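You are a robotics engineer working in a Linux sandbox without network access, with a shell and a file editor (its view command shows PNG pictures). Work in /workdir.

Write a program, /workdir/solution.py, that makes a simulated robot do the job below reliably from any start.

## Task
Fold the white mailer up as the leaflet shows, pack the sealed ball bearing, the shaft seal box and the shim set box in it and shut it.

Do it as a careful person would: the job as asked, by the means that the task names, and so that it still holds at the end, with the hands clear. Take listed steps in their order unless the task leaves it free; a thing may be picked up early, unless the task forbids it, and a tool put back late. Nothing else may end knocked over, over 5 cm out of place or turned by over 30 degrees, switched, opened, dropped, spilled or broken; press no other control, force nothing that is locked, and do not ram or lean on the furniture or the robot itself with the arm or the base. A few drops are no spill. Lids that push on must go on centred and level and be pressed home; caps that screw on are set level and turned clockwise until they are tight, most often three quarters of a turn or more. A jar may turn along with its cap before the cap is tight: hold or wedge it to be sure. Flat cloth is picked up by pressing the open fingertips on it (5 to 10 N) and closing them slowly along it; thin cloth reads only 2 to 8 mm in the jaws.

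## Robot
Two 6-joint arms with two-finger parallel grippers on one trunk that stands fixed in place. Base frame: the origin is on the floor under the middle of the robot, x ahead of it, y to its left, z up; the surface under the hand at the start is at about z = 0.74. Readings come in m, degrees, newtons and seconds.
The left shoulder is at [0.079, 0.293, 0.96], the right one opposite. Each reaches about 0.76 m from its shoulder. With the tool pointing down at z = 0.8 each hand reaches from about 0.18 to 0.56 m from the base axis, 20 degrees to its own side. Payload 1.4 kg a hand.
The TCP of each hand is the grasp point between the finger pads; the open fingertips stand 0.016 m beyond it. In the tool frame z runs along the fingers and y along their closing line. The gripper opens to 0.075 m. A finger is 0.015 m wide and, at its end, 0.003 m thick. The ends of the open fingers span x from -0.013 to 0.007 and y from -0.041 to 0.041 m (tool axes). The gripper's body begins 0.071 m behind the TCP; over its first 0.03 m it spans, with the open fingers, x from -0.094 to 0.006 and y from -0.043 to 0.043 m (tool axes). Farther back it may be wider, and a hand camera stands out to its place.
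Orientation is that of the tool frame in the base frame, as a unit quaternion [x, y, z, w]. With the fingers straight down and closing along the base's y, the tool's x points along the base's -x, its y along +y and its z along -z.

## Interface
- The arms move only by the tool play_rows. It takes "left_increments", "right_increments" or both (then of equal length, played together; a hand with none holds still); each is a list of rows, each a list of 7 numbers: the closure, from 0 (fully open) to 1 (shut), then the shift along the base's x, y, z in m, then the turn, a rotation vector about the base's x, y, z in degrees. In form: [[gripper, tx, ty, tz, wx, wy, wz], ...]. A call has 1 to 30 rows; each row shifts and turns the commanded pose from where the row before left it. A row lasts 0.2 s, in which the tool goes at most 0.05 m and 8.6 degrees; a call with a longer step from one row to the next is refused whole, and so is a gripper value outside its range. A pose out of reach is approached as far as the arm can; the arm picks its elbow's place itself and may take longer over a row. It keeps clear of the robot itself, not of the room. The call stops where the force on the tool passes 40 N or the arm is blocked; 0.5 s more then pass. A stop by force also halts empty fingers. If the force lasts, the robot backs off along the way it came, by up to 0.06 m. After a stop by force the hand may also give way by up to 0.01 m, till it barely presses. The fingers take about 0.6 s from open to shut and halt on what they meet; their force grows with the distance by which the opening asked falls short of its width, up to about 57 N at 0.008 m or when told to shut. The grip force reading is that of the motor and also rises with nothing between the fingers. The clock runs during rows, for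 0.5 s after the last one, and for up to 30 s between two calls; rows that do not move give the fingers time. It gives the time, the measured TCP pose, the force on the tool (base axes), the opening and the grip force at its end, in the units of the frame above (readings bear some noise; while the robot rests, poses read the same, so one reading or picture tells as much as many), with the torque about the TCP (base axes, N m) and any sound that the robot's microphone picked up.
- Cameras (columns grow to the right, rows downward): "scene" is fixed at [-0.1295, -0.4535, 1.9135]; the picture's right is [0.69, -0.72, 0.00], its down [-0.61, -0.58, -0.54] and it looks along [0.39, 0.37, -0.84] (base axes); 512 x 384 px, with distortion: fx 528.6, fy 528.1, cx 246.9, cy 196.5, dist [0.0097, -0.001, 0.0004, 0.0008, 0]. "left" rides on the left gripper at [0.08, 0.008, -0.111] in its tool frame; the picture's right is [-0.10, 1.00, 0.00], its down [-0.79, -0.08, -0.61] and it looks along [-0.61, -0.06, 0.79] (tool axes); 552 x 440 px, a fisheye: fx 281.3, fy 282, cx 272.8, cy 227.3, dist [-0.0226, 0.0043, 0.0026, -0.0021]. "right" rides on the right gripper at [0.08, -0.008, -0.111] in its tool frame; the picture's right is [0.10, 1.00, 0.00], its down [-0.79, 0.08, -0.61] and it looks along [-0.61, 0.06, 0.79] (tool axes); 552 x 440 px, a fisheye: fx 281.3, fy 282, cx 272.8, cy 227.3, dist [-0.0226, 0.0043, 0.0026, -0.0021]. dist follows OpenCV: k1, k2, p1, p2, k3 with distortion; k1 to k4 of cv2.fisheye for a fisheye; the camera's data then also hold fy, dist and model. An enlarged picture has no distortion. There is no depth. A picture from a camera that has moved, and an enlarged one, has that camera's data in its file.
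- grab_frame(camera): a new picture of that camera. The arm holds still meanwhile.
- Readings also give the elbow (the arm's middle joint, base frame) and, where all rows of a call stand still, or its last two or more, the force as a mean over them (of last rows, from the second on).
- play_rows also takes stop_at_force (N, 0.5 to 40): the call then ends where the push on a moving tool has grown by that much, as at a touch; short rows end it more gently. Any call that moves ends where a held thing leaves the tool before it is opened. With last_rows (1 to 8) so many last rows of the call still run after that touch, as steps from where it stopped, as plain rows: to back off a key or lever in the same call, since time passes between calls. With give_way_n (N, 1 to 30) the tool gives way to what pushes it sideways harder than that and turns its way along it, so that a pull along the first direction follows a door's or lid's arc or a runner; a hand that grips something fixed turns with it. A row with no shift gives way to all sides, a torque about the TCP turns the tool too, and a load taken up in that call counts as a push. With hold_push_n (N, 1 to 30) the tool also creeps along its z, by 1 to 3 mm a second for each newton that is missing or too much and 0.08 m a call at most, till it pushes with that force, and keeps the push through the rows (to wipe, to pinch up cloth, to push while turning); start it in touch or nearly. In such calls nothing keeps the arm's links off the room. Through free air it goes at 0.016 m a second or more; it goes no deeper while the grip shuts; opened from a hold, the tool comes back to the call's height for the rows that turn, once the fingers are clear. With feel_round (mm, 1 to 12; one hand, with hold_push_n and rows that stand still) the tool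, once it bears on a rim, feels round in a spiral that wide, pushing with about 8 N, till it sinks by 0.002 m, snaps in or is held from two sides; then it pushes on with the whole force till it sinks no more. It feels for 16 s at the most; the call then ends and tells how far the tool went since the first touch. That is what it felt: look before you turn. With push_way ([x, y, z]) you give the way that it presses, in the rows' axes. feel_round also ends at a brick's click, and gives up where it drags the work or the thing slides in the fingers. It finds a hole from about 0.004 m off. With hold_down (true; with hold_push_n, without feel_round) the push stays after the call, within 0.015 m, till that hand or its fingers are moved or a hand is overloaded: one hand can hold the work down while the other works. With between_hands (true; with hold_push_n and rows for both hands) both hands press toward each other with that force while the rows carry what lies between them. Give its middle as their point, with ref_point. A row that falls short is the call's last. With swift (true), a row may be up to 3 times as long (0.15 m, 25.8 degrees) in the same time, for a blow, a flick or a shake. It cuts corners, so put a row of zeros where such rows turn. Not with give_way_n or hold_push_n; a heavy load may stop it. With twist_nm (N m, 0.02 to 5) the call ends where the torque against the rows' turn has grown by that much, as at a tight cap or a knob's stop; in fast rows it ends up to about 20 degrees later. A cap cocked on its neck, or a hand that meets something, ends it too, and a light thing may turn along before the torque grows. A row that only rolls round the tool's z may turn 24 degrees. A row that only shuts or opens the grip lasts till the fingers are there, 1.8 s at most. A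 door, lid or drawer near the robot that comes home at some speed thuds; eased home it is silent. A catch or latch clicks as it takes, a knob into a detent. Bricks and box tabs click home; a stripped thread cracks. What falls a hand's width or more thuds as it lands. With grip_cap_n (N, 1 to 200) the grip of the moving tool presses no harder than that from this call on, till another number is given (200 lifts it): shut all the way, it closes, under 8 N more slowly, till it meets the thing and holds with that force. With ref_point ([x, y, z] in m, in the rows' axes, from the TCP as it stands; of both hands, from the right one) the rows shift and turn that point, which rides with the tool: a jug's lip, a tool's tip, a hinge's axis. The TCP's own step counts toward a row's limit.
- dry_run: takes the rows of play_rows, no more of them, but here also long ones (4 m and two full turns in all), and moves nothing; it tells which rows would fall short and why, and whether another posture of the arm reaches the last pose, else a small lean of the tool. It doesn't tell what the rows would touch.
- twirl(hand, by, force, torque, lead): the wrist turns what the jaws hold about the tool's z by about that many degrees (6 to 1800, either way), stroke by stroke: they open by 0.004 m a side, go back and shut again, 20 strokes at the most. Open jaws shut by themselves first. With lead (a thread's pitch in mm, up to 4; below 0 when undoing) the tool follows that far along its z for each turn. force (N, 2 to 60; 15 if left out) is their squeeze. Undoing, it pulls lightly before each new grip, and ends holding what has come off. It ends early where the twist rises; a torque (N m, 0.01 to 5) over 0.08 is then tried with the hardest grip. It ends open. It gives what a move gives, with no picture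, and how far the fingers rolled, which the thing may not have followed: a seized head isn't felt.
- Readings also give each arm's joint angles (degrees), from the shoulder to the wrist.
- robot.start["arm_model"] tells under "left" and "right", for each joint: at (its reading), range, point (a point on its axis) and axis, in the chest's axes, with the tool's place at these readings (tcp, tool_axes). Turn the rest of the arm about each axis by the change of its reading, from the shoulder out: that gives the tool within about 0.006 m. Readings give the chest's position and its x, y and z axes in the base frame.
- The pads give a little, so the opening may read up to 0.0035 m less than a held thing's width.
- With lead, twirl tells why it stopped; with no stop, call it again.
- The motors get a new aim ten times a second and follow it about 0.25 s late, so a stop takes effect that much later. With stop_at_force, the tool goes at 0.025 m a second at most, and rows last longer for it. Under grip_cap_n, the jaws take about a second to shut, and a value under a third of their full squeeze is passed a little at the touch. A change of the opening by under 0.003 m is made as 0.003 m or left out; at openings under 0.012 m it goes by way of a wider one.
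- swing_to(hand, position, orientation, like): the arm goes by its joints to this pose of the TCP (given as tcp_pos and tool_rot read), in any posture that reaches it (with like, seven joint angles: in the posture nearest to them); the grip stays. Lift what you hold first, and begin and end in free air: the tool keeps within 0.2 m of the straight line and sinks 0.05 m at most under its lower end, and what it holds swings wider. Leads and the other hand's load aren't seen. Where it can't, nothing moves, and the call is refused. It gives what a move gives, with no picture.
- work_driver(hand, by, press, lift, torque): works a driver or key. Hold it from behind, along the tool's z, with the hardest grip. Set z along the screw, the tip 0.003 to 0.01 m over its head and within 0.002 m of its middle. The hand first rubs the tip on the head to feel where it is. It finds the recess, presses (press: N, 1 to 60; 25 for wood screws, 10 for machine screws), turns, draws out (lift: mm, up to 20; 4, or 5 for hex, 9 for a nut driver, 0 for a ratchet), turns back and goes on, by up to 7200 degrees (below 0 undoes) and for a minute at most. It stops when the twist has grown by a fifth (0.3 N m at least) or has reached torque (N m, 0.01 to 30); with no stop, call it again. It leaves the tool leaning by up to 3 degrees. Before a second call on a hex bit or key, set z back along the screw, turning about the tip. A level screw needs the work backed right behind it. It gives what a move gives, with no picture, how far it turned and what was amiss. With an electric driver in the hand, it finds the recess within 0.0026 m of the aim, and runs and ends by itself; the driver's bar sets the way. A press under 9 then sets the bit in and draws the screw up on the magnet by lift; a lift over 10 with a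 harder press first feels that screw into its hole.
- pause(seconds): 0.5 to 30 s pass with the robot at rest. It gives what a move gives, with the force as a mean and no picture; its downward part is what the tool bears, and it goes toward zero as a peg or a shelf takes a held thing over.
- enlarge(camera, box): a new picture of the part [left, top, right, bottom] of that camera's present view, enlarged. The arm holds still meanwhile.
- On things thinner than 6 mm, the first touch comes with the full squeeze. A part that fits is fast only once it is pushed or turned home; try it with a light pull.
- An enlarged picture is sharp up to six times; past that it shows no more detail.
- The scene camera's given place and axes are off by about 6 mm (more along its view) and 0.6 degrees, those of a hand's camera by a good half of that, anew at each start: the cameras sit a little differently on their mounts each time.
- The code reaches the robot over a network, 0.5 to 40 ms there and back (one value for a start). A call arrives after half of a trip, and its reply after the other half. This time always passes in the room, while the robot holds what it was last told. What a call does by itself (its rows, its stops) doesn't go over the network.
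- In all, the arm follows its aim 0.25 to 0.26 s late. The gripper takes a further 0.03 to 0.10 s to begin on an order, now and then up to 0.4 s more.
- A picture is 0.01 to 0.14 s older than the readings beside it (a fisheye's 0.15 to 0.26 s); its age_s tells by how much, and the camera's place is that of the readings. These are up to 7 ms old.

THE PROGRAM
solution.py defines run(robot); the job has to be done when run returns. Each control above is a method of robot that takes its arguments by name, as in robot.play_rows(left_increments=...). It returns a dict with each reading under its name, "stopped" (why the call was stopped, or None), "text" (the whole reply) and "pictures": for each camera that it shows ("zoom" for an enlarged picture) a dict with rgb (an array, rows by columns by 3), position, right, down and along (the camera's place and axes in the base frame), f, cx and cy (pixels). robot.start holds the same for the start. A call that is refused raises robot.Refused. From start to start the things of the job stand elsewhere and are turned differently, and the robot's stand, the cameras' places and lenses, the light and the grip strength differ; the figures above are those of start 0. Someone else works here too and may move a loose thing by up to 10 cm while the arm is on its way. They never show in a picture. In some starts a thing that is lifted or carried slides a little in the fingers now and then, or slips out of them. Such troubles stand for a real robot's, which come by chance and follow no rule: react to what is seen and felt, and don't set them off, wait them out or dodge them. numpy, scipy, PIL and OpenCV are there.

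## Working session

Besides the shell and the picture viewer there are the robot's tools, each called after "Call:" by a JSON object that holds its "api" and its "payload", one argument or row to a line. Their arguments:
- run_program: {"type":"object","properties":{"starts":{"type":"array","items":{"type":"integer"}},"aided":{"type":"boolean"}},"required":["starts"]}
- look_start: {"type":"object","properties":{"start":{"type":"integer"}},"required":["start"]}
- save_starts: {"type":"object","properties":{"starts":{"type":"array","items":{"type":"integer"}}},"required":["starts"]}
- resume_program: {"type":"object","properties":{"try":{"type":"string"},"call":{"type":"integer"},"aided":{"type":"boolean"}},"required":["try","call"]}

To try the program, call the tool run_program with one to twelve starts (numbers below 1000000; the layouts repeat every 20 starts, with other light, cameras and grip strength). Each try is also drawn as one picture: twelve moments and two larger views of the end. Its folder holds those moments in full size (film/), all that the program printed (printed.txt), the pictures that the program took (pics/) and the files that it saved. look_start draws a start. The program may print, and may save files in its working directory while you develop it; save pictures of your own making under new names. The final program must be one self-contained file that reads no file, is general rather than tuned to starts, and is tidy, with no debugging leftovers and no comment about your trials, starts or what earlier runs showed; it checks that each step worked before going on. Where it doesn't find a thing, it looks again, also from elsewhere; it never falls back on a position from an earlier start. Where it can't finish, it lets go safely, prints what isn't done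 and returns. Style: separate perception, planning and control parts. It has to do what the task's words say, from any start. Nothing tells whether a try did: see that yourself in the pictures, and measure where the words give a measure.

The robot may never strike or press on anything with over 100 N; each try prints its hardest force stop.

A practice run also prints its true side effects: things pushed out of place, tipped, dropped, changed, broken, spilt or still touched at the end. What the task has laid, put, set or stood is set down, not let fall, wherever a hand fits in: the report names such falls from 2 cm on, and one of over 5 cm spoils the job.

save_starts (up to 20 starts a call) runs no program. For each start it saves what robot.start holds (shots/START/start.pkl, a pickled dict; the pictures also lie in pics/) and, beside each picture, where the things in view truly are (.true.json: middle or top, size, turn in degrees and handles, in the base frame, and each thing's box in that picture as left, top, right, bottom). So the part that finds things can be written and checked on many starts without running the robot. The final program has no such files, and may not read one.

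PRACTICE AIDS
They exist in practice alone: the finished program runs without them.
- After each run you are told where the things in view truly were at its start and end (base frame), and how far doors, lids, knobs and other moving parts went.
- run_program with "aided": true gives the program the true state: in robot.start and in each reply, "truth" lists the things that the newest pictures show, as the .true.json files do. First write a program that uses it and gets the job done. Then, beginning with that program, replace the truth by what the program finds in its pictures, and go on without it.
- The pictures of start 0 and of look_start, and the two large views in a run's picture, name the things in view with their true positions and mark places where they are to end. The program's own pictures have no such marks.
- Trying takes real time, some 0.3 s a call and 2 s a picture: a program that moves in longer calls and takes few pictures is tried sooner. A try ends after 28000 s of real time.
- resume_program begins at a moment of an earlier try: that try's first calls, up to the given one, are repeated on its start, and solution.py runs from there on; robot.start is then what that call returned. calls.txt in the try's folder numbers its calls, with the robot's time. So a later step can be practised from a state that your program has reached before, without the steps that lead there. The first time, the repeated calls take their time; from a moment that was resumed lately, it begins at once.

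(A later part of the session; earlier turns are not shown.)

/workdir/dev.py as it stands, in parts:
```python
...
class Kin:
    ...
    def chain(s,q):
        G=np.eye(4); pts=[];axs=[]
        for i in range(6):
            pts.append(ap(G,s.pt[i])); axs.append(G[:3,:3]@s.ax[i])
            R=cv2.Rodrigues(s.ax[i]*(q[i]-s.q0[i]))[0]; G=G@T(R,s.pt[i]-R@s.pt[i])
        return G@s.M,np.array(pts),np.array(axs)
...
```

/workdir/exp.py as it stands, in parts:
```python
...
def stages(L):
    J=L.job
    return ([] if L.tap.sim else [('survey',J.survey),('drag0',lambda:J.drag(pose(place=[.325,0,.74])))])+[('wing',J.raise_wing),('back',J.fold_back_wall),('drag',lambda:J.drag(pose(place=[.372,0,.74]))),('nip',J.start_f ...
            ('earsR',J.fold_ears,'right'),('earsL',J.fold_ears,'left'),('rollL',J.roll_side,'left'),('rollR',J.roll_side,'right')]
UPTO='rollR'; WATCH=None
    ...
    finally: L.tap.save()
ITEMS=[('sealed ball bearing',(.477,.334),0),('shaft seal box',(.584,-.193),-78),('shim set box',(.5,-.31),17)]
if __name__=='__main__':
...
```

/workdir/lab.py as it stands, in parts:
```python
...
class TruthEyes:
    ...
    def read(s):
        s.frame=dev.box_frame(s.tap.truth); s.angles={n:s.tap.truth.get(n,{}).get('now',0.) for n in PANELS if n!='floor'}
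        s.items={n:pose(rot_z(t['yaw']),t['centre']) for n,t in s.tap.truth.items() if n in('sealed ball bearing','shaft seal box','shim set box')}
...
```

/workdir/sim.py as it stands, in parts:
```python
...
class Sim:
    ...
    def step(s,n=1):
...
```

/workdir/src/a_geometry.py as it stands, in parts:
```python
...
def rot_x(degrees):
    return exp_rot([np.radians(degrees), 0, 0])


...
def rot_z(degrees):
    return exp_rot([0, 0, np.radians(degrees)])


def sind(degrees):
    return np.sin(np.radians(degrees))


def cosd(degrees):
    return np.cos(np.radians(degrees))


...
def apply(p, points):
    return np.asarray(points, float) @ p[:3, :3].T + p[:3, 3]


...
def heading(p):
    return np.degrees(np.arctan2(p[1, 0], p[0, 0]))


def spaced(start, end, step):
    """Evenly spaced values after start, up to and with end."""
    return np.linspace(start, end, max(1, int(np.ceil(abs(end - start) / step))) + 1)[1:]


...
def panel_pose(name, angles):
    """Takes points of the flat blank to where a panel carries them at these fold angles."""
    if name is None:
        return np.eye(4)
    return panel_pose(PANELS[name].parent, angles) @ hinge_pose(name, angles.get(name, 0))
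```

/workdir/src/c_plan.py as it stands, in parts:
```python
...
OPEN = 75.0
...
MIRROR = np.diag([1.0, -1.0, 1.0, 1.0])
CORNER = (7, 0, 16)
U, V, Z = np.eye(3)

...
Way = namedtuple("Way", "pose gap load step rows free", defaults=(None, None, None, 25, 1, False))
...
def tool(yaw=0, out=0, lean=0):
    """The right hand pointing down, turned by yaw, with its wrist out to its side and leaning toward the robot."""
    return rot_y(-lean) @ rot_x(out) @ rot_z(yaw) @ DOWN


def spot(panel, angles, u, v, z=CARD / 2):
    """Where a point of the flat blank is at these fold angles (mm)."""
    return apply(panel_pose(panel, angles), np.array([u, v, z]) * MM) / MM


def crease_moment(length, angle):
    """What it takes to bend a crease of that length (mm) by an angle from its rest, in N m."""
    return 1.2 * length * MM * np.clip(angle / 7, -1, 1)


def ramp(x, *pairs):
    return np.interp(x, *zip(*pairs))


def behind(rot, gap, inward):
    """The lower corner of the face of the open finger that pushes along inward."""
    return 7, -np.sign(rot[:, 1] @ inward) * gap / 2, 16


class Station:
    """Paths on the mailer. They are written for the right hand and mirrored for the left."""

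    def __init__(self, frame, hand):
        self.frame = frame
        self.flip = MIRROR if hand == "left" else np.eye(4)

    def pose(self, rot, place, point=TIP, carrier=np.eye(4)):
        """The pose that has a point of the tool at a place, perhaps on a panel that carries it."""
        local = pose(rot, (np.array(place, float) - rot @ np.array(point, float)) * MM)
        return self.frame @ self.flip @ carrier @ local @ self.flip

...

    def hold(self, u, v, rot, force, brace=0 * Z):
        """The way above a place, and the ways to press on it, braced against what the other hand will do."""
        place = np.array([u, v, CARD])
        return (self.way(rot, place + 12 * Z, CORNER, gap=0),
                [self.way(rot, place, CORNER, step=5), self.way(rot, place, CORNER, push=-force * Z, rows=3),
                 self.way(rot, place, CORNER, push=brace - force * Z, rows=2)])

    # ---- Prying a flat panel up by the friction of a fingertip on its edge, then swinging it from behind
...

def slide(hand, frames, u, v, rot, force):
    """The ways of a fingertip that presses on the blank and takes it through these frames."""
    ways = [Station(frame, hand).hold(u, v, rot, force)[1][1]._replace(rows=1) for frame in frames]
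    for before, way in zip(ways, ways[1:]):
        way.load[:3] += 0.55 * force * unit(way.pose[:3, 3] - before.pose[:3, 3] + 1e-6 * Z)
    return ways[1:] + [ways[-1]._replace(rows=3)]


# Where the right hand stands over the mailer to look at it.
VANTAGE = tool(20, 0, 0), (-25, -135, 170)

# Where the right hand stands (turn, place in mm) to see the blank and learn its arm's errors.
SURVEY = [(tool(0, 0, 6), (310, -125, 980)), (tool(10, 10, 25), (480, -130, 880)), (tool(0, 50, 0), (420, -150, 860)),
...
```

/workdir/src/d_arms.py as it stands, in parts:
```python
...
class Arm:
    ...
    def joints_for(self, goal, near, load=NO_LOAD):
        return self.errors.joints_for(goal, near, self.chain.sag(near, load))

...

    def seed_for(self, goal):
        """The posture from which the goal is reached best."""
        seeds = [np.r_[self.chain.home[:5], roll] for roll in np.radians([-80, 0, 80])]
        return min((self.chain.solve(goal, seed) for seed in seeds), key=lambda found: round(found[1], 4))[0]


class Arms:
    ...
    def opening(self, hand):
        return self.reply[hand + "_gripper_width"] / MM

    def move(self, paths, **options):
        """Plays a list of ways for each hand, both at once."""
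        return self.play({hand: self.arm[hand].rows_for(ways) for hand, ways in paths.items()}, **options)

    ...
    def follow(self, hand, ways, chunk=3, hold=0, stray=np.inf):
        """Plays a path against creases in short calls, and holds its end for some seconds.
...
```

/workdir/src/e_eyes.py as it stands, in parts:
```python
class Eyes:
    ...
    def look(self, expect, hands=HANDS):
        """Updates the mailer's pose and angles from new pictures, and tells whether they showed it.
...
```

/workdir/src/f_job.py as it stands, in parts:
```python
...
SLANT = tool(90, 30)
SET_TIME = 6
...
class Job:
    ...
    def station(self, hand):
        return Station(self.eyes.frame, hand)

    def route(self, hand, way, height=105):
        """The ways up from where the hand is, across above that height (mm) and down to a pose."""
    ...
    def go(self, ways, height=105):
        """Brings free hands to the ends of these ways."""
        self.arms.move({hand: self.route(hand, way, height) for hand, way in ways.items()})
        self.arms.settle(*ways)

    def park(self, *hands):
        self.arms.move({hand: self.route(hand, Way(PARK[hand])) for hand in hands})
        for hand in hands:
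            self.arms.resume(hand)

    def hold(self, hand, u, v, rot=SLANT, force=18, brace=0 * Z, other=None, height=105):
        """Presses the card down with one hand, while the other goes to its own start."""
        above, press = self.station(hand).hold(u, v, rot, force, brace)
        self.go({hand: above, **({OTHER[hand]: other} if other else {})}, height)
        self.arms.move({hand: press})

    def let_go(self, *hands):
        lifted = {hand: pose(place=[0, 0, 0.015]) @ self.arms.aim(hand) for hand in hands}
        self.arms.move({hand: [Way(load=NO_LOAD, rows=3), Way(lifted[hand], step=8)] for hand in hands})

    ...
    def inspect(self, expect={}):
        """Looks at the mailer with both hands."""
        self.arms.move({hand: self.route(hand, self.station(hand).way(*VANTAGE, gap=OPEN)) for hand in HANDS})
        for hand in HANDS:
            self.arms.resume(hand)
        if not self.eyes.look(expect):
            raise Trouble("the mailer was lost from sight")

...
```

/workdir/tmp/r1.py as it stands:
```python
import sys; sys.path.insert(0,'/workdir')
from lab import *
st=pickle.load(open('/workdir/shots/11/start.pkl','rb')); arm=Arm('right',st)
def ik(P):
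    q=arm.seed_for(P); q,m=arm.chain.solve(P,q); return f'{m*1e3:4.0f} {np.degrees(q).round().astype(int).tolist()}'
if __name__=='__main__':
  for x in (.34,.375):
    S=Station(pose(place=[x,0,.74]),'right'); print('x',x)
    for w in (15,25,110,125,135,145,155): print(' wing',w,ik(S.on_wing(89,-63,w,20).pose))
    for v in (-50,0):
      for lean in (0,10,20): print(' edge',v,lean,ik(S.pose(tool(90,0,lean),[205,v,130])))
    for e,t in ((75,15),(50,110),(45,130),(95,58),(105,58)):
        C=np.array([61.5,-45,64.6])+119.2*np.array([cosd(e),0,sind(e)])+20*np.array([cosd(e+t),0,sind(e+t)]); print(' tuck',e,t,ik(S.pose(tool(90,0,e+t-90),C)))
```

```bash
cd /workdir && cat > tmp/r2.py <<'E'
from r1 import *
for x in (.31,.375):
  S=Station(pose(place=[x,0,.74]),'right'); print('x',x)
  for al in (-15,-30):
    for w in (18,135,145,155):
        car=panel_pose("right lid wing", {"back wall": 89, "lid": -63, "right lid wing": w}); print(' al',al,'w',w,ik(S.pose(rot_z(al)@tool(0,90),[185,-107,1.3],carrier=car)))
  for v in (-50,0):
      for lean in (0,10,20): print(' edge',v,lean,ik(S.pose(tool(90,0,lean),[205,v,130])))
E
cd tmp && python3 r2.py
```

```text
x 0.31
 al -15 w 18    0 [3, 42, 136, -67, 26, 41]
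 al -15 w 135    0 [50, 60, 57, 83, 148, 67]
 al -15 w 145   26 [51, 64, 55, 86, 151, 68]
 al -15 w 155   55 [50, 66, 56, 86, 155, 67]
 al -30 w 18   22 [4, 44, 143, -86, 37, 50]
 al -30 w 135    0 [54, 52, 78, 62, 160, 61]
 al -30 w 145    9 [54, 65, 60, 86, 163, 74]
 al -30 w 155   36 [54, 68, 59, 86, 166, 70]
 edge -50 0   28 [33, 64, 27, 86, 90, -58]
 edge -50 10    0 [35, 64, 28, 79, 96, -56]
 edge -50 20    0 [37, 49, 60, 55, 102, -55]
 edge 0 0   55 [37, 64, 27, 86, 90, -55]
 edge 0 10   18 [39, 65, 27, 75, 96, -52]
 edge 0 20    0 [41, 62, 36, 67, 103, -50]
x 0.375
 al -15 w 18    0 [2, 48, 119, -55, 25, 41]
 al -15 w 135    2 [45, 72, 33, 86, 149, 55]
 al -15 w 145   28 [45, 74, 35, 86, 154, 56]
 al -15 w 155   55 [46, 76, 35, 86, 159, 56]
 al -30 w 18    6 [4, 52, 128, -86, 38, 55]
 al -30 w 135    0 [48, 57, 70, 49, 161, 42]
 al -30 w 145    2 [48, 76, 37, 86, 166, 60]
 al -30 w 155   28 [48, 79, 35, 86, 170, 57]
 edge -50 0   81 [30, 64, 27, 86, 89, -65]
 edge -50 10   33 [31, 66, 27, 71, 95, -61]
 edge -50 20    8 [33, 66, 27, 67, 101, -59]
 edge 0 0  106 [34, 63, 27, 86, 89, -62]
 edge 0 10   50 [35, 67, 27, 67, 96, -58]
 edge 0 20   26 [37, 67, 27, 63, 102, -57]
```

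```bash
cd /workdir
python3 - <<'E'
p='src/c_plan.py'; s=open(p).read()
s=s.replace('''    def hold(self, u, v, rot, force, brace=0 * Z):
        """The way above a place, and the ways to press on it, braced against what the other hand will do."""
        place = np.array([u, v, CARD])
        return (self.way(rot, place + 12 * Z, CORNER, gap=0),
                [self.way(rot, place, CORNER, step=5), self.way(rot, place, CORNER, push=-force * Z, rows=3),
                 self.way(rot, place, CORNER, push=brace - force * Z, rows=2)])
''','''    def hold(self, u, v, rot, force, brace=0 * Z, z=CARD):
        """The way above a place, and the ways to press on it, braced against what the other hand will do."""
        place, point = np.array([u, v, z]), foremost(rot, -Z)
        return (self.way(rot, place + 12 * Z, point, gap=0),
                [self.way(rot, place, point, step=5), self.way(rot, place, point, push=-force * Z, rows=3),
                 self.way(rot, place, point, push=brace - force * Z, rows=2)])
''')
s=s.replace('''class Station:''','''def foremost(rot, way):
    """The part of the shut fingertips that leads along a way."""
    x, y, _ = np.clip(12 * (way @ rot), -1, 1)
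    return 1 + 6 * x, CARD * y, 16


class Station:''').replace("CORNER = (7, 0, 16)\n","RIM = 65.7\n")
s=s.replace('''

def slide(hand''','''
    # ---- The lid's wings and its tuck, each pinched and twisted

    def wing_twist(self, angles, start):
        """A flat wing is met at an angle, since the wrist cannot point the tool straight across."""
        first = max(start, 20)

        def way(angle, depth=20, turn=0, effort=0, **options):
            carrier = panel_pose("right lid wing", {**angles, "right lid wing": angle})
            return self.way(rot_x(-turn) @ rot_z(-20) @ tool(0, 90), [192 - depth / 3, -86.8 - depth, CARD / 2 - turn / 5],
                            carrier=carrier, push=0 * Z, twist=-effort * crease_moment(110, 90) * carrier[:3, 0], **options)

        return ([way(start, depth, first - start, gap=36, step=12) for depth in (70, 20)], way(first, gap=0, rows=5),
                [way(a, effort=1) for a in spaced(first, 132, 6.4)],
                [way(a, effort=(a - 74) / 58) for a in spaced(132, 74, 6.4)] + [Way(gap=26, rows=2), way(74, 70, step=15)])

    def tuck_twist(self, angles):
        """An open finger draws the lid up by the tuck's edge, till the tuck stands between the jaws."""
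        wall, start = angles["back wall"], angles["back wall"] + angles["lid"]

        def at(slope, angle, reach):
            return spot("tuck", {"back wall": wall, "lid": slope - wall, "tuck": angle}, 244 + reach, -20)

        def draw(slope, beyond=-3, **options):
            rot, down = tool(90, 35, 12), sind(12) * U - cosd(12) * Z
            place = at(slope, angles["tuck"], 56.6) + beyond * U + ramp(slope, (27, 15), (42, 24), (75, 40)) * down
            return self.way(rot, place, behind(rot, OPEN, -U), gap=OPEN, **options)

        def twist(slope, angle, bend=0, lift=0, **options):
            across, turn = cosd(slope) * Z - sind(slope) * U, bend * crease_moment(165, 90)
            return self.way(tool(90, 35, slope + angle - 90), at(slope, angle, 16), at=at(slope, angle, 0), twist=-turn * V,
                            push=(lift * crease_moment(175, 90) - turn) / 0.119 * across, **options)

        slopes = spaced(start, max(78, start + 5), 4)
        return (draw(start, 12), [draw(a, push=1.3 * (cosd(a) * Z - sind(a) * U) - 1.5 * U) for a in slopes],
                twist(74, 28, gap=0, rows=8),
                [twist(ramp(a, (28, 74), (116, 54)), a, 1) for a in spaced(28, 116, 7)],
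                [twist(54 + 48 * t, 116 - 54 * t, 1 - t, t) for t in spaced(0, 1, 0.1)],
                [twist(a, 62) for a in spaced(102, 84, 6)] + [Way(gap=50, rows=3), twist(84, 62)._replace(
                    pose=self.pose(tool(90, 35, 56), at(84, 62, 80)))])

    # ---- The lid brought over by a fingertip on the tuck and one on its back

    def on_tuck(self, slope, angle, off=0, effort=0, **options):
        carrier = panel_pose("tuck", {"back wall": 90, "lid": slope - 90, "tuck": angle})
        rot, inward = tool(90, 42, ramp(slope, (90, 12), (145, 36))), carrier[:3, 2]
        return self.way(rot, apply(carrier, np.array([244 + 34, -12, -off]) * MM) / MM, foremost(rot, inward), gap=0,
                        push=effort * crease_moment(165, 90) / 0.034 * inward, **options)

    def on_lid(self, slope, off=0, force=0, **options):
        carrier = panel_pose("lid", {"back wall": 90, "lid": slope - 90})
        rot, inward = tool(0, 42, 5), carrier[:3, 2]
        return self.way(rot, apply(carrier, np.array([124.8 + 88, -18, -off]) * MM) / MM, foremost(rot, inward), gap=0,
                        push=force * inward, **options)

    # ---- The parts

    def set_down(self, part, lean):
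        """The way above a part's place in the box, and the ways down to it and along the floor."""
        rot = tool(0, 0, lean) if part.across else tool(90, lean)
        lowered, slid = part.places
        return (self.way(rot, [2, lowered, 92]),
                [self.way(rot, [2, lowered, 16], step=14), self.way(rot, [2, lowered, CARD + GRIP_HEIGHT + 1], step=3), Way(rows=2)],
                [self.way(rot, [2, slid, CARD + GRIP_HEIGHT + 1], step=3), Way(rows=2)],
                self.way(rot, [2, slid, 88], step=14))


GRIP_HEIGHT = 6

# A part: its hand, size (mm), the angle after which it looks the same, the squeeze (N) that it takes,
# whether the jaws stand across the box to pack it, and the v at which it is lowered and let go.
Part = namedtuple("Part", "name hand size symmetry squeeze across places")
PARTS = [Part("shim set box", "right", (70, 40, 17), 180, 10, True, (-40, -40)),
         Part("shaft seal box", "right", (50, 50, 18), 90, 10, False, (14, -9)),
         Part("sealed ball bearing", "left", (55, 55, 20), 15, 25, False, (-50, -47))]


def grasps(part, place):
    """The poses in which the jaws can take a part, each with its lean."""
    for turn in np.arange(0, 360, part.symmetry):
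        for lean in (10, 18, 26):
            rot = rot_z(heading(place) + turn) @ tool(0, 0, lean)
            yield pose(rot, [*place[:2, 3], TABLE + GRIP_HEIGHT * MM] - rot @ np.array(TIP) * MM), lean


def slide(hand''')
open(p,'w').write(s)

p='src/f_job.py'; s=open(p).read()
s=s.replace('''    def hold(self, hand, u, v, rot=SLANT, force=18, brace=0 * Z, other=None, height=105):
        """Presses the card down with one hand, while the other goes to its own start."""
        above, press = self.station(hand).hold(u, v, rot, force, brace)''','''    def hold(self, hand, u, v, rot=SLANT, force=18, brace=0 * Z, other=None, height=105, z=CARD):
        """Presses the card down with one hand, while the other goes to its own start."""
        above, press = self.station(hand).hold(u, v, rot, force, brace, z)''')
s+='''
    def hold_rim(self, hand, other, height):
        self.hold(hand, -5, -94, tool(0, 35, 0), 18, other=other, height=height, z=RIM)

    def pack(self, part):
        hand, arm = part.hand, self.arms.arm[part.hand]
        grasp, lean = min(grasps(part, self.eyes.items[part.name]), key=lambda found: arm.strain(found[0]) + found[1] / 100)
        above, down, along, up = self.station(hand).set_down(part, lean)
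        self.park(OTHER[hand])
        self.go({hand: Way(pose(place=[0, 0, 0.03]) @ grasp, gap=OPEN)}, 170)
        self.arms.move({hand: [Way(grasp, step=6), Way(rows=2)]})
        self.arms.move({hand: [Way(gap=0), Way(rows=6)]}, grip_cap_n=part.squeeze)
        self.go({hand: above}, 150)
        self.arms.move({hand: down + along})
        self.arms.move({hand: [Way(gap=self.arms.opening(hand) + 8, rows=1), Way(rows=3), up]})

    def twist_wing(self, hand):
        reach, pinch, over, away = self.station(hand).wing_twist(self.eyes.angles, self.eyes.angles[hand + " lid wing"])
        self.hold_rim(OTHER[hand], reach[0], 170)
        self.arms.move({hand: reach[1:]}, grip_cap_n=200)
        self.arms.move({hand: [pinch]})
        self.arms.follow(hand, over, 8, SET_TIME)
        self.arms.move({hand: away})
        self.let_go(OTHER[hand])
        self.inspect({hand + " lid wing": 74, "lid": -60})

    def twist_tuck(self, hand="right"):
        beyond, draw, pinch, over, up, away = self.station(hand).tuck_twist(self.eyes.angles)
        self.hold_rim(OTHER[hand], beyond, 190)
        self.arms.move({hand: draw})
        self.arms.move({hand: [pinch]})
        self.arms.follow(hand, over, 7, 2)
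        self.arms.move({hand: up + [Way(rows=10)]})
        self.arms.move({hand: away})
        self.let_go(OTHER[hand])
        self.inspect({"lid": -8, "tuck": 60})

    def shut(self, hand="right"):
        other, angles = OTHER[hand], self.eyes.angles
        tuck, lid = self.station(hand).on_tuck, self.station(other).on_lid
        start, rest = angles["back wall"] + angles["lid"], angles["tuck"]

        def bent(slope):
            return ramp(slope, (start, 85), (115, 88), (135, 98), (146, 113), (153, 112), (160, 104))

        def effort(angle):
            return np.clip((angle - rest) / (116 - rest), 0, 1)

        self.go({hand: tuck(start, rest, 12), other: lid(start, 25)}, 250)
        self.arms.move({hand: [tuck(start, rest, step=4)] + [tuck(start, a, effort=effort(a)) for a in spaced(rest, 85, 5)]})
        for first, last in ((start, 110), (110, 128), (128, 146), (146, 153), (153, 160)):
            slopes = spaced(first, last, 2.5)
            self.arms.move({hand: [tuck(s, bent(s), effort=effort(bent(s))) for s in slopes],
                            other: [lid(s, ramp(s, (start, 20), (112, 0)), ramp(s, (112, 0), (140, 2.5))) for s in slopes]})
        self.arms.move({hand: [tuck(160, 104, 15, rows=3), Way(pose(place=[0, 0, 0.03]) @ tuck(160, 104, 30).pose)]})
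        self.arms.move({other: [lid(s, force=3) for s in spaced(160, 180, 2.5)]})
        self.arms.move({other: [lid(180, force=10, rows=4), Way(rows=25)]})
        self.let_go(other)
        self.inspect({"lid": 89})
'''
s=s.replace('''        self.arms.move({hand: self.route(hand, self.station(hand).way(*VANTAGE, gap=OPEN)) for hand in HANDS})''','''        vantage = VANTAGE if self.eyes.angles["right outer wall"] < 45 else LID_VANTAGE
        self.arms.move({hand: self.route(hand, self.station(hand).way(*vantage, gap=OPEN)) for hand in HANDS})''')
open(p,'w').write(s)

p='src/c_plan.py'; s=open(p).read()
s=s.replace("VANTAGE = tool(20, 0, 0), (-25, -135, 170)\n","VANTAGE = tool(20, 0, 0), (-25, -135, 170)\nLID_VANTAGE = tool(75, 15, 15), (70, -170, 200)\n")
open(p,'w').write(s)

p='src/d_arms.py'; s=open(p).read()
s=s.replace('''    def seed_for(self''','''    def strain(self, goal):
        """How ill a pose suits the arm: out of reach, near a joint's end, or with the camera at the robot's plank."""
        q, miss = self.joints_for(goal, self.seed_for(goal))
        room = np.degrees(np.minimum(q - self.chain.limits[:, 0], self.chain.limits[:, 1] - q))
        plank = apply(goal, [[0.096, 0, -0.124], [-0.094, 0, -0.088]])[:, 0].min() < 0.18
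        return miss / MM + np.maximum(0, 1 - room / 15).sum() + abs(q[5]) / 10 + 10 * plank

    def seed_for(self''')
open(p,'w').write(s)

p='exp.py'; s=open(p).read()
s=s.replace("('rollR',J.roll_side,'right')]","('rollR',J.roll_side,'right'),\n            ('shim',J.pack,PARTS[0]),('seal',J.pack,PARTS[1]),('bearing',J.pack,PARTS[2]),('wingL',J.twist_wing,'left'),('wingR',J.twist_wing,'right'),('tuck',J.twist_tuck),('shut',J.shut)]")
s=s.replace("    if i:\n","""    if a.first=='shim':
        for n,x in zip(S.hinges,[dict(F=89,B=89,L=-63,T=0,rW=42,lW=0).get(n,90) for n in S.hinges]):
            k=S.hinges.index(n); S.d.qpos[S.ha[k]]=S.rest[k]=np.radians(x); S.anchor[k]=0; S.sg[k]=1 if x>=0 else -1; S.emax[k]=np.radians(45 if x else 6)
        S.latched={'l','r'}; S.d.joint('card').qpos[0]=.375; S.m.qpos_spring[S.ha]=S.rest; S.step(10); L.eyes.look()
    elif i:
""")
s=s.replace("('shim set box',(.5,-.31),17)","('shim set box',(.42,-.291),17)")
open(p,'w').write(s)
E
python3 exp.py shim bearing 2>&1 | cut -c1-200
```

```text
-- shim
[1] park l(-45,241,219) e(-0,1,-1) w75 BW=89 FW=89 LBE=90 LFE=90 LIW=90 LOW=90 LWT=90 L=-63 RBE=90 RFE=90 RIW=90 RLW=42 ROW=90 RWT=90 box=375,0,0,y0,t0  REACH {'right': (0.145, [-14, 45, 95, 58, 90, 1
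[2] go r(44,-293,35) e(-1,-2,-1) w75  
[5] 201 r(43,-291,4) e(-2,0,-2) w75  
[7] 202 r(43,-291,4) e(-2,0,-2) w40  i_shim set box|rp:10 i_shim set box|rm:10
[8] go r(-2,-39,89) e(-4,1,-3) w40 set=2,-39,93 i_shim set box|rp:10 i_shim set box|rm:10
[12] 204 r(1,-42,8) e(-1,-2,-2) w40 set=4,-42,12 i_shim set box|rp:10 i_shim set box|rm:10
[14] 205 r(3,-41,88) e(1,-1,0) w48 set=4,-42,11 i_shim set box|rp:10 i_shim set box|rm:10 b|i_shim set box:1
== shim done: call 14 t=26 BW=89 FW=89 LBE=90 LFE=90 LIW=90 LOW=90 LWT=90 L=-63 RBE=90 RFE=90 RIW=90 RLW=42 ROW=90 RWT=90 box=375,0,0,y0,t0 set=4,-42,11
-- seal
[15] park l(-46,240,219) e(-1,0,-1) w75   REACH {'right': (0.296, [-5, 101, 27, 86, 73, 116])}
[16] go r(214,-202,33) e(-0,-6,-3) w75  b|i_shim set box:1 REACH {'right': (0.008, [11, 60, 27, 73, 90, -1])}
[20] 201 r(212,-195,3) e(-2,1,-3) w75  
[22] 202 r(212,-195,3) e(-2,1,-3) w50  i_shaft seal box|rp:11 i_shaft seal box|rm:11
[23] go r(-1,15,89) e(-3,1,-3) w50 seal=-1,18,96 i_shaft seal box|rp:10 i_shaft seal box|rm:10 REACH {'right': (0.003, [11, 62, 27, 72, 90, -1])}
[28] 204 r(1,-9,7) e(-1,-0,-2) w50 seal=1,-6,14 set=4,-51,11 i_shaft seal box|rp:10 i_shaft seal box|rm:10 b|i_shim set box:1
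[30] 205 r(2,-9,88) e(0,-0,0) w58 seal=1,-6,12 i_shaft seal box|rp:10 i_shaft seal box|rm:10 b|i_shim set box:1
== seal done: call 30 t=55 BW=89 FW=89 LBE=90 LFE=90 LIW=90 LOW=90 LWT=90 L=-64 RBE=90 RFE=90 RIW=90 RLW=42 ROW=90 RWT=90 box=375,0,0,y0,t0 seal=1,-6,12 set=4,-51,11
-- bearing
[31] park r(-46,-241,220) e(-1,-1,0) w58   REACH {'left': (0.178, [-21, 61, 66, 76, 84, 116])}
[32] go l(100,336,34) e(-2,2,-2) w75  b|i_shim set box:1
[35] 201 l(100,333,4) e(-2,-1,-2) w75  b|i_shim set box:1
[37] 202 l(100,333,4) e(-2,-1,-2) w55  i_sealed ball bearing|lp:26 i_sealed ball bearing|lm:26 b|i_shim set box:1
[38] go l(-4,50,85) e(-6,0,-7) w55 ball=-3,48,91 i_sealed ball bearing|lp:25 i_sealed ball bearing|lm:25 b|i_shim set box:1
[42] 204 l(0,50,7) e(-2,3,-3) w55 ball=0,48,13 i_sealed ball bearing|lp:25 i_sealed ball bearing|lm:27 b|i_shim set box:1 b|i_sealed ball bearing:8
[44] 205 l(3,48,89) e(1,1,1) w63  i_sealed ball bearing|lp:25 i_sealed ball bearing|lm:25 b|i_sealed ball bearing:2 b|i_shim set box:1
== bearing done: call 44 t=82 BW=89 FW=89 LBE=90 LFE=90 LIW=90 LOW=90 LWT=90 L=-63 RBE=90 RFE=90 RIW=90 RLW=42 ROW=90 RWT=90 box=375,0,0,y0,t0 ball=0,48,13 seal=1,-6,12 set=4,-51,11
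```

```bash
cd /workdir && python3 exp.py wingL tuck -v=-50,20 2>&1 | sed 's/b|i_[a-z ]*:[0-9]*//g' | cut -c1-200
```

```text
-- wingL
[46] go r(-7,-92,78) e(-2,-0,-2) w-0 l(103,158,79) e(-0,1,-1) w36 box=375,-0,0,y0,t0  
[50] hold r(-7,-91,67) e(-2,1,-0) w-0    rT|rm:18
[52] 210 l(118,106,86) e(-1,-1,-1) w36  rT|rm:18 
[54] 211 l(115,106,95) e(1,0,-2) w1 LLW=20 L=-65 box=375,2,0,y0,t0 ball=2,43,13 seal=2,-9,12 set=4,-55,11 rT|rm:22  lW|lp:30 lW|lm:59 rBE|rO:1 rFE|rO:1
[56] 212 x1.0+0 l(110,100,105) e(1,6,-3) w0 BW=91 LLW=70 L=-67 box=373,12,3,y0,t2 ball=20,26,16 seal=8,-26,14 set=7,-71,12 lW|lp:82 lW|lm:80 rT|rm:27    rBE|rI:1 i_shaft seal box|i_shim set box:1 rI|i
[58] 212 x0.9+4 l(108,93,103) e(-2,19,-2) w2 LLW=122 box=371,12,3,y1,t2 ball=21,27,17 seal=9,-26,14 lW|lp:73 lW|lm:70 rT|rm:23    rI|i_shim set box:1 rBE|rI:1 i_sealed ball bearing|i_shaft seal box:1 
[60] 212 x0.7+11 l(109,91,103) e(-2,24,1) w2 box=371,11,3,y1,t2 ball=22,27,17 seal=9,-25,14 set=7,-70,12 lW|lp:59 lW|lm:55 rT|rm:22    rBE|rI:1 rI|i_shim set box:2 i_sealed ball bearing|i_shaft seal b
[62] 212 x0.5+12 l(110,90,103) e(-2,24,1) w2 box=371,10,3,y1,t2 ball=22,29,16 lW|lp:58 lW|lm:57 rT|rm:19   rI|i_shim set box:1 i_sealed ball bearing|i_shaft seal box:1 i_shaft seal box|i_shim set box:
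[64] 212 x0.5+12 l(109,89,102) e(-2,23,0) w2 BW=89 L=-65 box=370,9,3,y1,t2 ball=19,32,17 seal=8,-22,14 set=7,-69,12 lW|lp:22 lW|lm:71 rT|rm:35    rBE|rI:1
[66] 213 l(72,107,143) e(-1,0,-2) w26 LLW=71 box=364,10,0,y2,t0 ball=16,37,13 seal=8,-17,12 set=11,-64,11 lW|lp:76 lW|lm:76 rT|rm:21    rFE|rO:1 rBE|rO:1 WARN {'arms 21'}
[67] let_go r(-10,-84,86) e(-5,8,4) w-0  rT|rm:15 
[68] inspect l(70,171,199) e(-0,1,-1) w75 r(70,-170,200) e(-0,-0,-0) w75 L=-63  
== wingL done: call 68 t=114 BW=89 FW=90 LBE=90 LFE=90 LIW=90 LLW=71 LOW=90 LWT=90 L=-63 RBE=89 RFE=89 RIW=90 RLW=42 ROW=90 RWT=90 box=364,10,0,y2,t0 ball=16,37,13 seal=8,-17,12 set=11,-64,11
-- wingR
[69] go l(-6,92,78) e(-1,0,-1) w-0 r(81,-139,124) e(-1,-0,-2) w36   
[73] hold l(-22,93,67) e(-17,1,-0) w-0 BW=86 LLW=69 L=-65 box=350,11,0,y3,t0 ball=23,38,12 seal=12,-17,11 set=15,-65,11   lT|lp:22
[75] 210 r(111,-102,101) e(-1,0,-2) w36 box=335,12,0,y3,t0 ball=33,38,12 seal=19,-17,11 set=22,-64,11 lT|lp:26   lFE|lI:1 lFE|lO:4 lBE|lO:1
[77] 211 r(115,-97,109) e(3,4,6) w2 BW=84 L=-63 box=334,9,0,y4,t0 ball=33,40,13 seal=24,-15,12 set=23,-62,11 lT|lp:27    lFE|lI:1 B|i_sealed ball bearing:2 rW|rp:75 rW|rm:67
[79] 212 x1.0+0 r(112,-90,114) e(3,-4,5) w2 RLW=94 box=338,7,0,y1,t0 ball=34,39,12 seal=21,-16,12 set=15,-63,11 lT|lp:23 rW|rp:64 rW|rm:64   lFE|lI:1 lFE|lO:4 lBE|lT:1
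[81] 212 x0.9+2 r(110,-81,107) e(-2,-10,4) w1 BW=86 L=-66 RLW=134 box=338,7,0,y-1,t0 ball=32,33,12 seal=14,-22,12 set=3,-67,11 lT|lp:23 rW|rp:60 rW|rm:66  lFE|lI:1   WARN {'arms -7'}
[83] 212 x0.8+7 r(111,-79,106) e(-2,-11,6) w2 box=339,9,0,y0,t0 ball=33,25,12 seal=-2,-25,11 set=-17,-71,11 lT|lp:30 rW|rp:64 rW|rm:73   lFE|lI:1 lBE|lI:1 B|i_sealed ball bearing:4 lFE|lO:3 lBE|lO:6 W
[85] 212 x0.7+10 r(111,-73,102) e(-3,-8,4) w-0 BW=84 L=-64 box=335,21,0,y-1,t0 ball=33,10,13 seal=-18,-25,11 set=-25,-70,11 lT|lp:23 rW|rp:79 rW|rm:78  lFE|lI:7 lBE|lI:1   WARN {'arms -15'}
[87] 212 x0.7+10 r(109,-69,97) e(-5,-3,-2) w1 L=-66 RLW=132 box=335,34,0,y-4,t0 ball=33,-10,13 seal=-24,-26,12 set=-25,-71,11 lT|lp:17 rW|rp:75 rW|rm:79   lBE|lT:2 F|i_shim set box:1 lFE|lI:3 lBE|lI:1
[89] 213 r(73,-106,143) e(-1,-0,-1) w26 L=-68 RLW=70 box=328,36,0,y-4,t0 ball=33,-12,13 seal=-24,-25,12 set=-25,-70,11 lT|lp:17 rW|rp:59 rW|rm:57    lFE|lO:1 lFE|lI:7 lBE|lI:1 lBE|lT:2 lW|lm:14 rBE|rT
[90] let_go l(-6,91,83) e(-1,-1,1) w-0 seal=-25,-25,12 lT|lp:11   lFE|lI:1 lBE|lT:1 lW|lm:1
[91] inspect l(70,170,200) e(-0,-0,-0) w75 r(69,-171,198) e(-1,-1,-2) w75 ball=33,-11,13 
== wingR done: call 91 t=146 BW=84 FW=88 LBE=89 LFE=89 LIW=90 LLW=70 LOW=90 LWT=90 L=-67 RBE=89 RFE=89 RIW=90 RLW=70 ROW=90 RWT=90 box=328,36,0,y-4,t0 ball=33,-11,13 seal=-25,-25,12 set=-25,-70,11
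-- tuck
[92] go l(-6,92,78) e(-1,0,-1) w-0 r(212,-14,96) e(-1,1,-1) w75 L=-74   L|rp:1 lBE|lT:1 rBE|rT:1
[96] hold l(-20,92,67) e(-15,0,-0) w-0 box=316,39,0,y-3,t0 ball=33,-11,12 seal=-31,-26,11 L|rp:1   lBE|lT:3 rBE|rT:1 B|i_sealed ball bearing:1 lT|lp:24 lFE|lO:4 lBE|lO:2 F|i_shim set box:1 lFE|lI:1
[98] 220 r(53,-15,186) e(-19,-0,-7) w75 BW=87 L=-65 box=289,44,0,y-4,t0 ball=33,-10,12 seal=-35,-26,12 set=-25,-71,11 lT|lp:26    lFE|lO:5 lFE|lI:1 lBE|lO:4 lBE|lT:3 F|i_shim set box:1 B|i_sealed ball
[100] 221 r(96,-20,193) e(-1,0,-1) w-0 box=279,46,0,y-5,t0 ball=34,-9,12 seal=-35,-25,11 set=-26,-71,11 lT|lp:25    lFE|lO:4 lFE|lI:1 B|i_sealed ball bearing:1 lBE|lO:3 lBE|lI:1
[102] 222 x1.0+0 r(115,-25,183) e(5,-5,1) w-0 RLW=72 box=271,47,0,y-7,t0 ball=33,-7,12 lT|lp:25    lFE|lO:3 lFE|lI:1 lBE|lO:2 B|i_sealed ball bearing:1
[104] 222 x1.0-1 r(123,-26,155) e(1,-6,-9) w-0 box=266,48,0,y-9,t0 ball=33,-5,13 seal=-36,-25,12 set=-25,-70,11 lT|lp:24   lFE|lO:5 lFE|lI:1 lBE|lO:3 
[106] 222 x0.8-5 r(121,-24,163) e(2,-4,-4) w-0 box=261,51,0,y-11,t0 ball=33,-5,12 set=-26,-70,11 lT|lp:25    lFE|lO:2 lFE|lI:1 lBE|lO:3 lBE|lI:1 B|i_sealed ball bearing:2
[108] 223 r(23,-18,179) e(-5,2,-7) w-0 box=249,60,0,y-14,t0 ball=34,-3,13 seal=-35,-25,12 set=-25,-70,11 lT|lp:24    lFE|lO:5 lFE|lI:1 B|i_sealed ball bearing:3 lBE|lO:2 rI|i_shim set box:1 F|i_shim s
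[110] 224 r(14,-19,227) e(-0,1,-0) w50 LLW=71 box=244,64,0,y-15,t0 set=-26,-70,11 lT|lp:22    lFE|lO:3 lFE|lI:1 lBE|lO:1 F|i_shim set box:1 B|i_sealed ball bearing:2
[111] let_go l(-7,87,85) e(-2,-4,3) w-0 BW=84 box=252,64,0,y-19,t0 ball=33,-3,13 seal=-36,-25,12 set=-27,-70,11 lT|lp:17   lFE|lO:2 lBE|lO:2 rBE|rT:1
[112] inspect l(70,170,200) e(0,0,0) w75 r(69,-171,199) e(-1,-1,-1) w75   
== tuck done: call 112 t=181 BW=85 FW=89 LBE=90 LFE=90 LIW=90 LLW=71 LOW=90 LWT=90 L=-66 RBE=89 RFE=89 RIW=90 RLW=72 ROW=90 RWT=90 box=252,64,0,y-19,t0 ball=33,-3,13 seal=-36,-25,12 set=-27,-70,11
```

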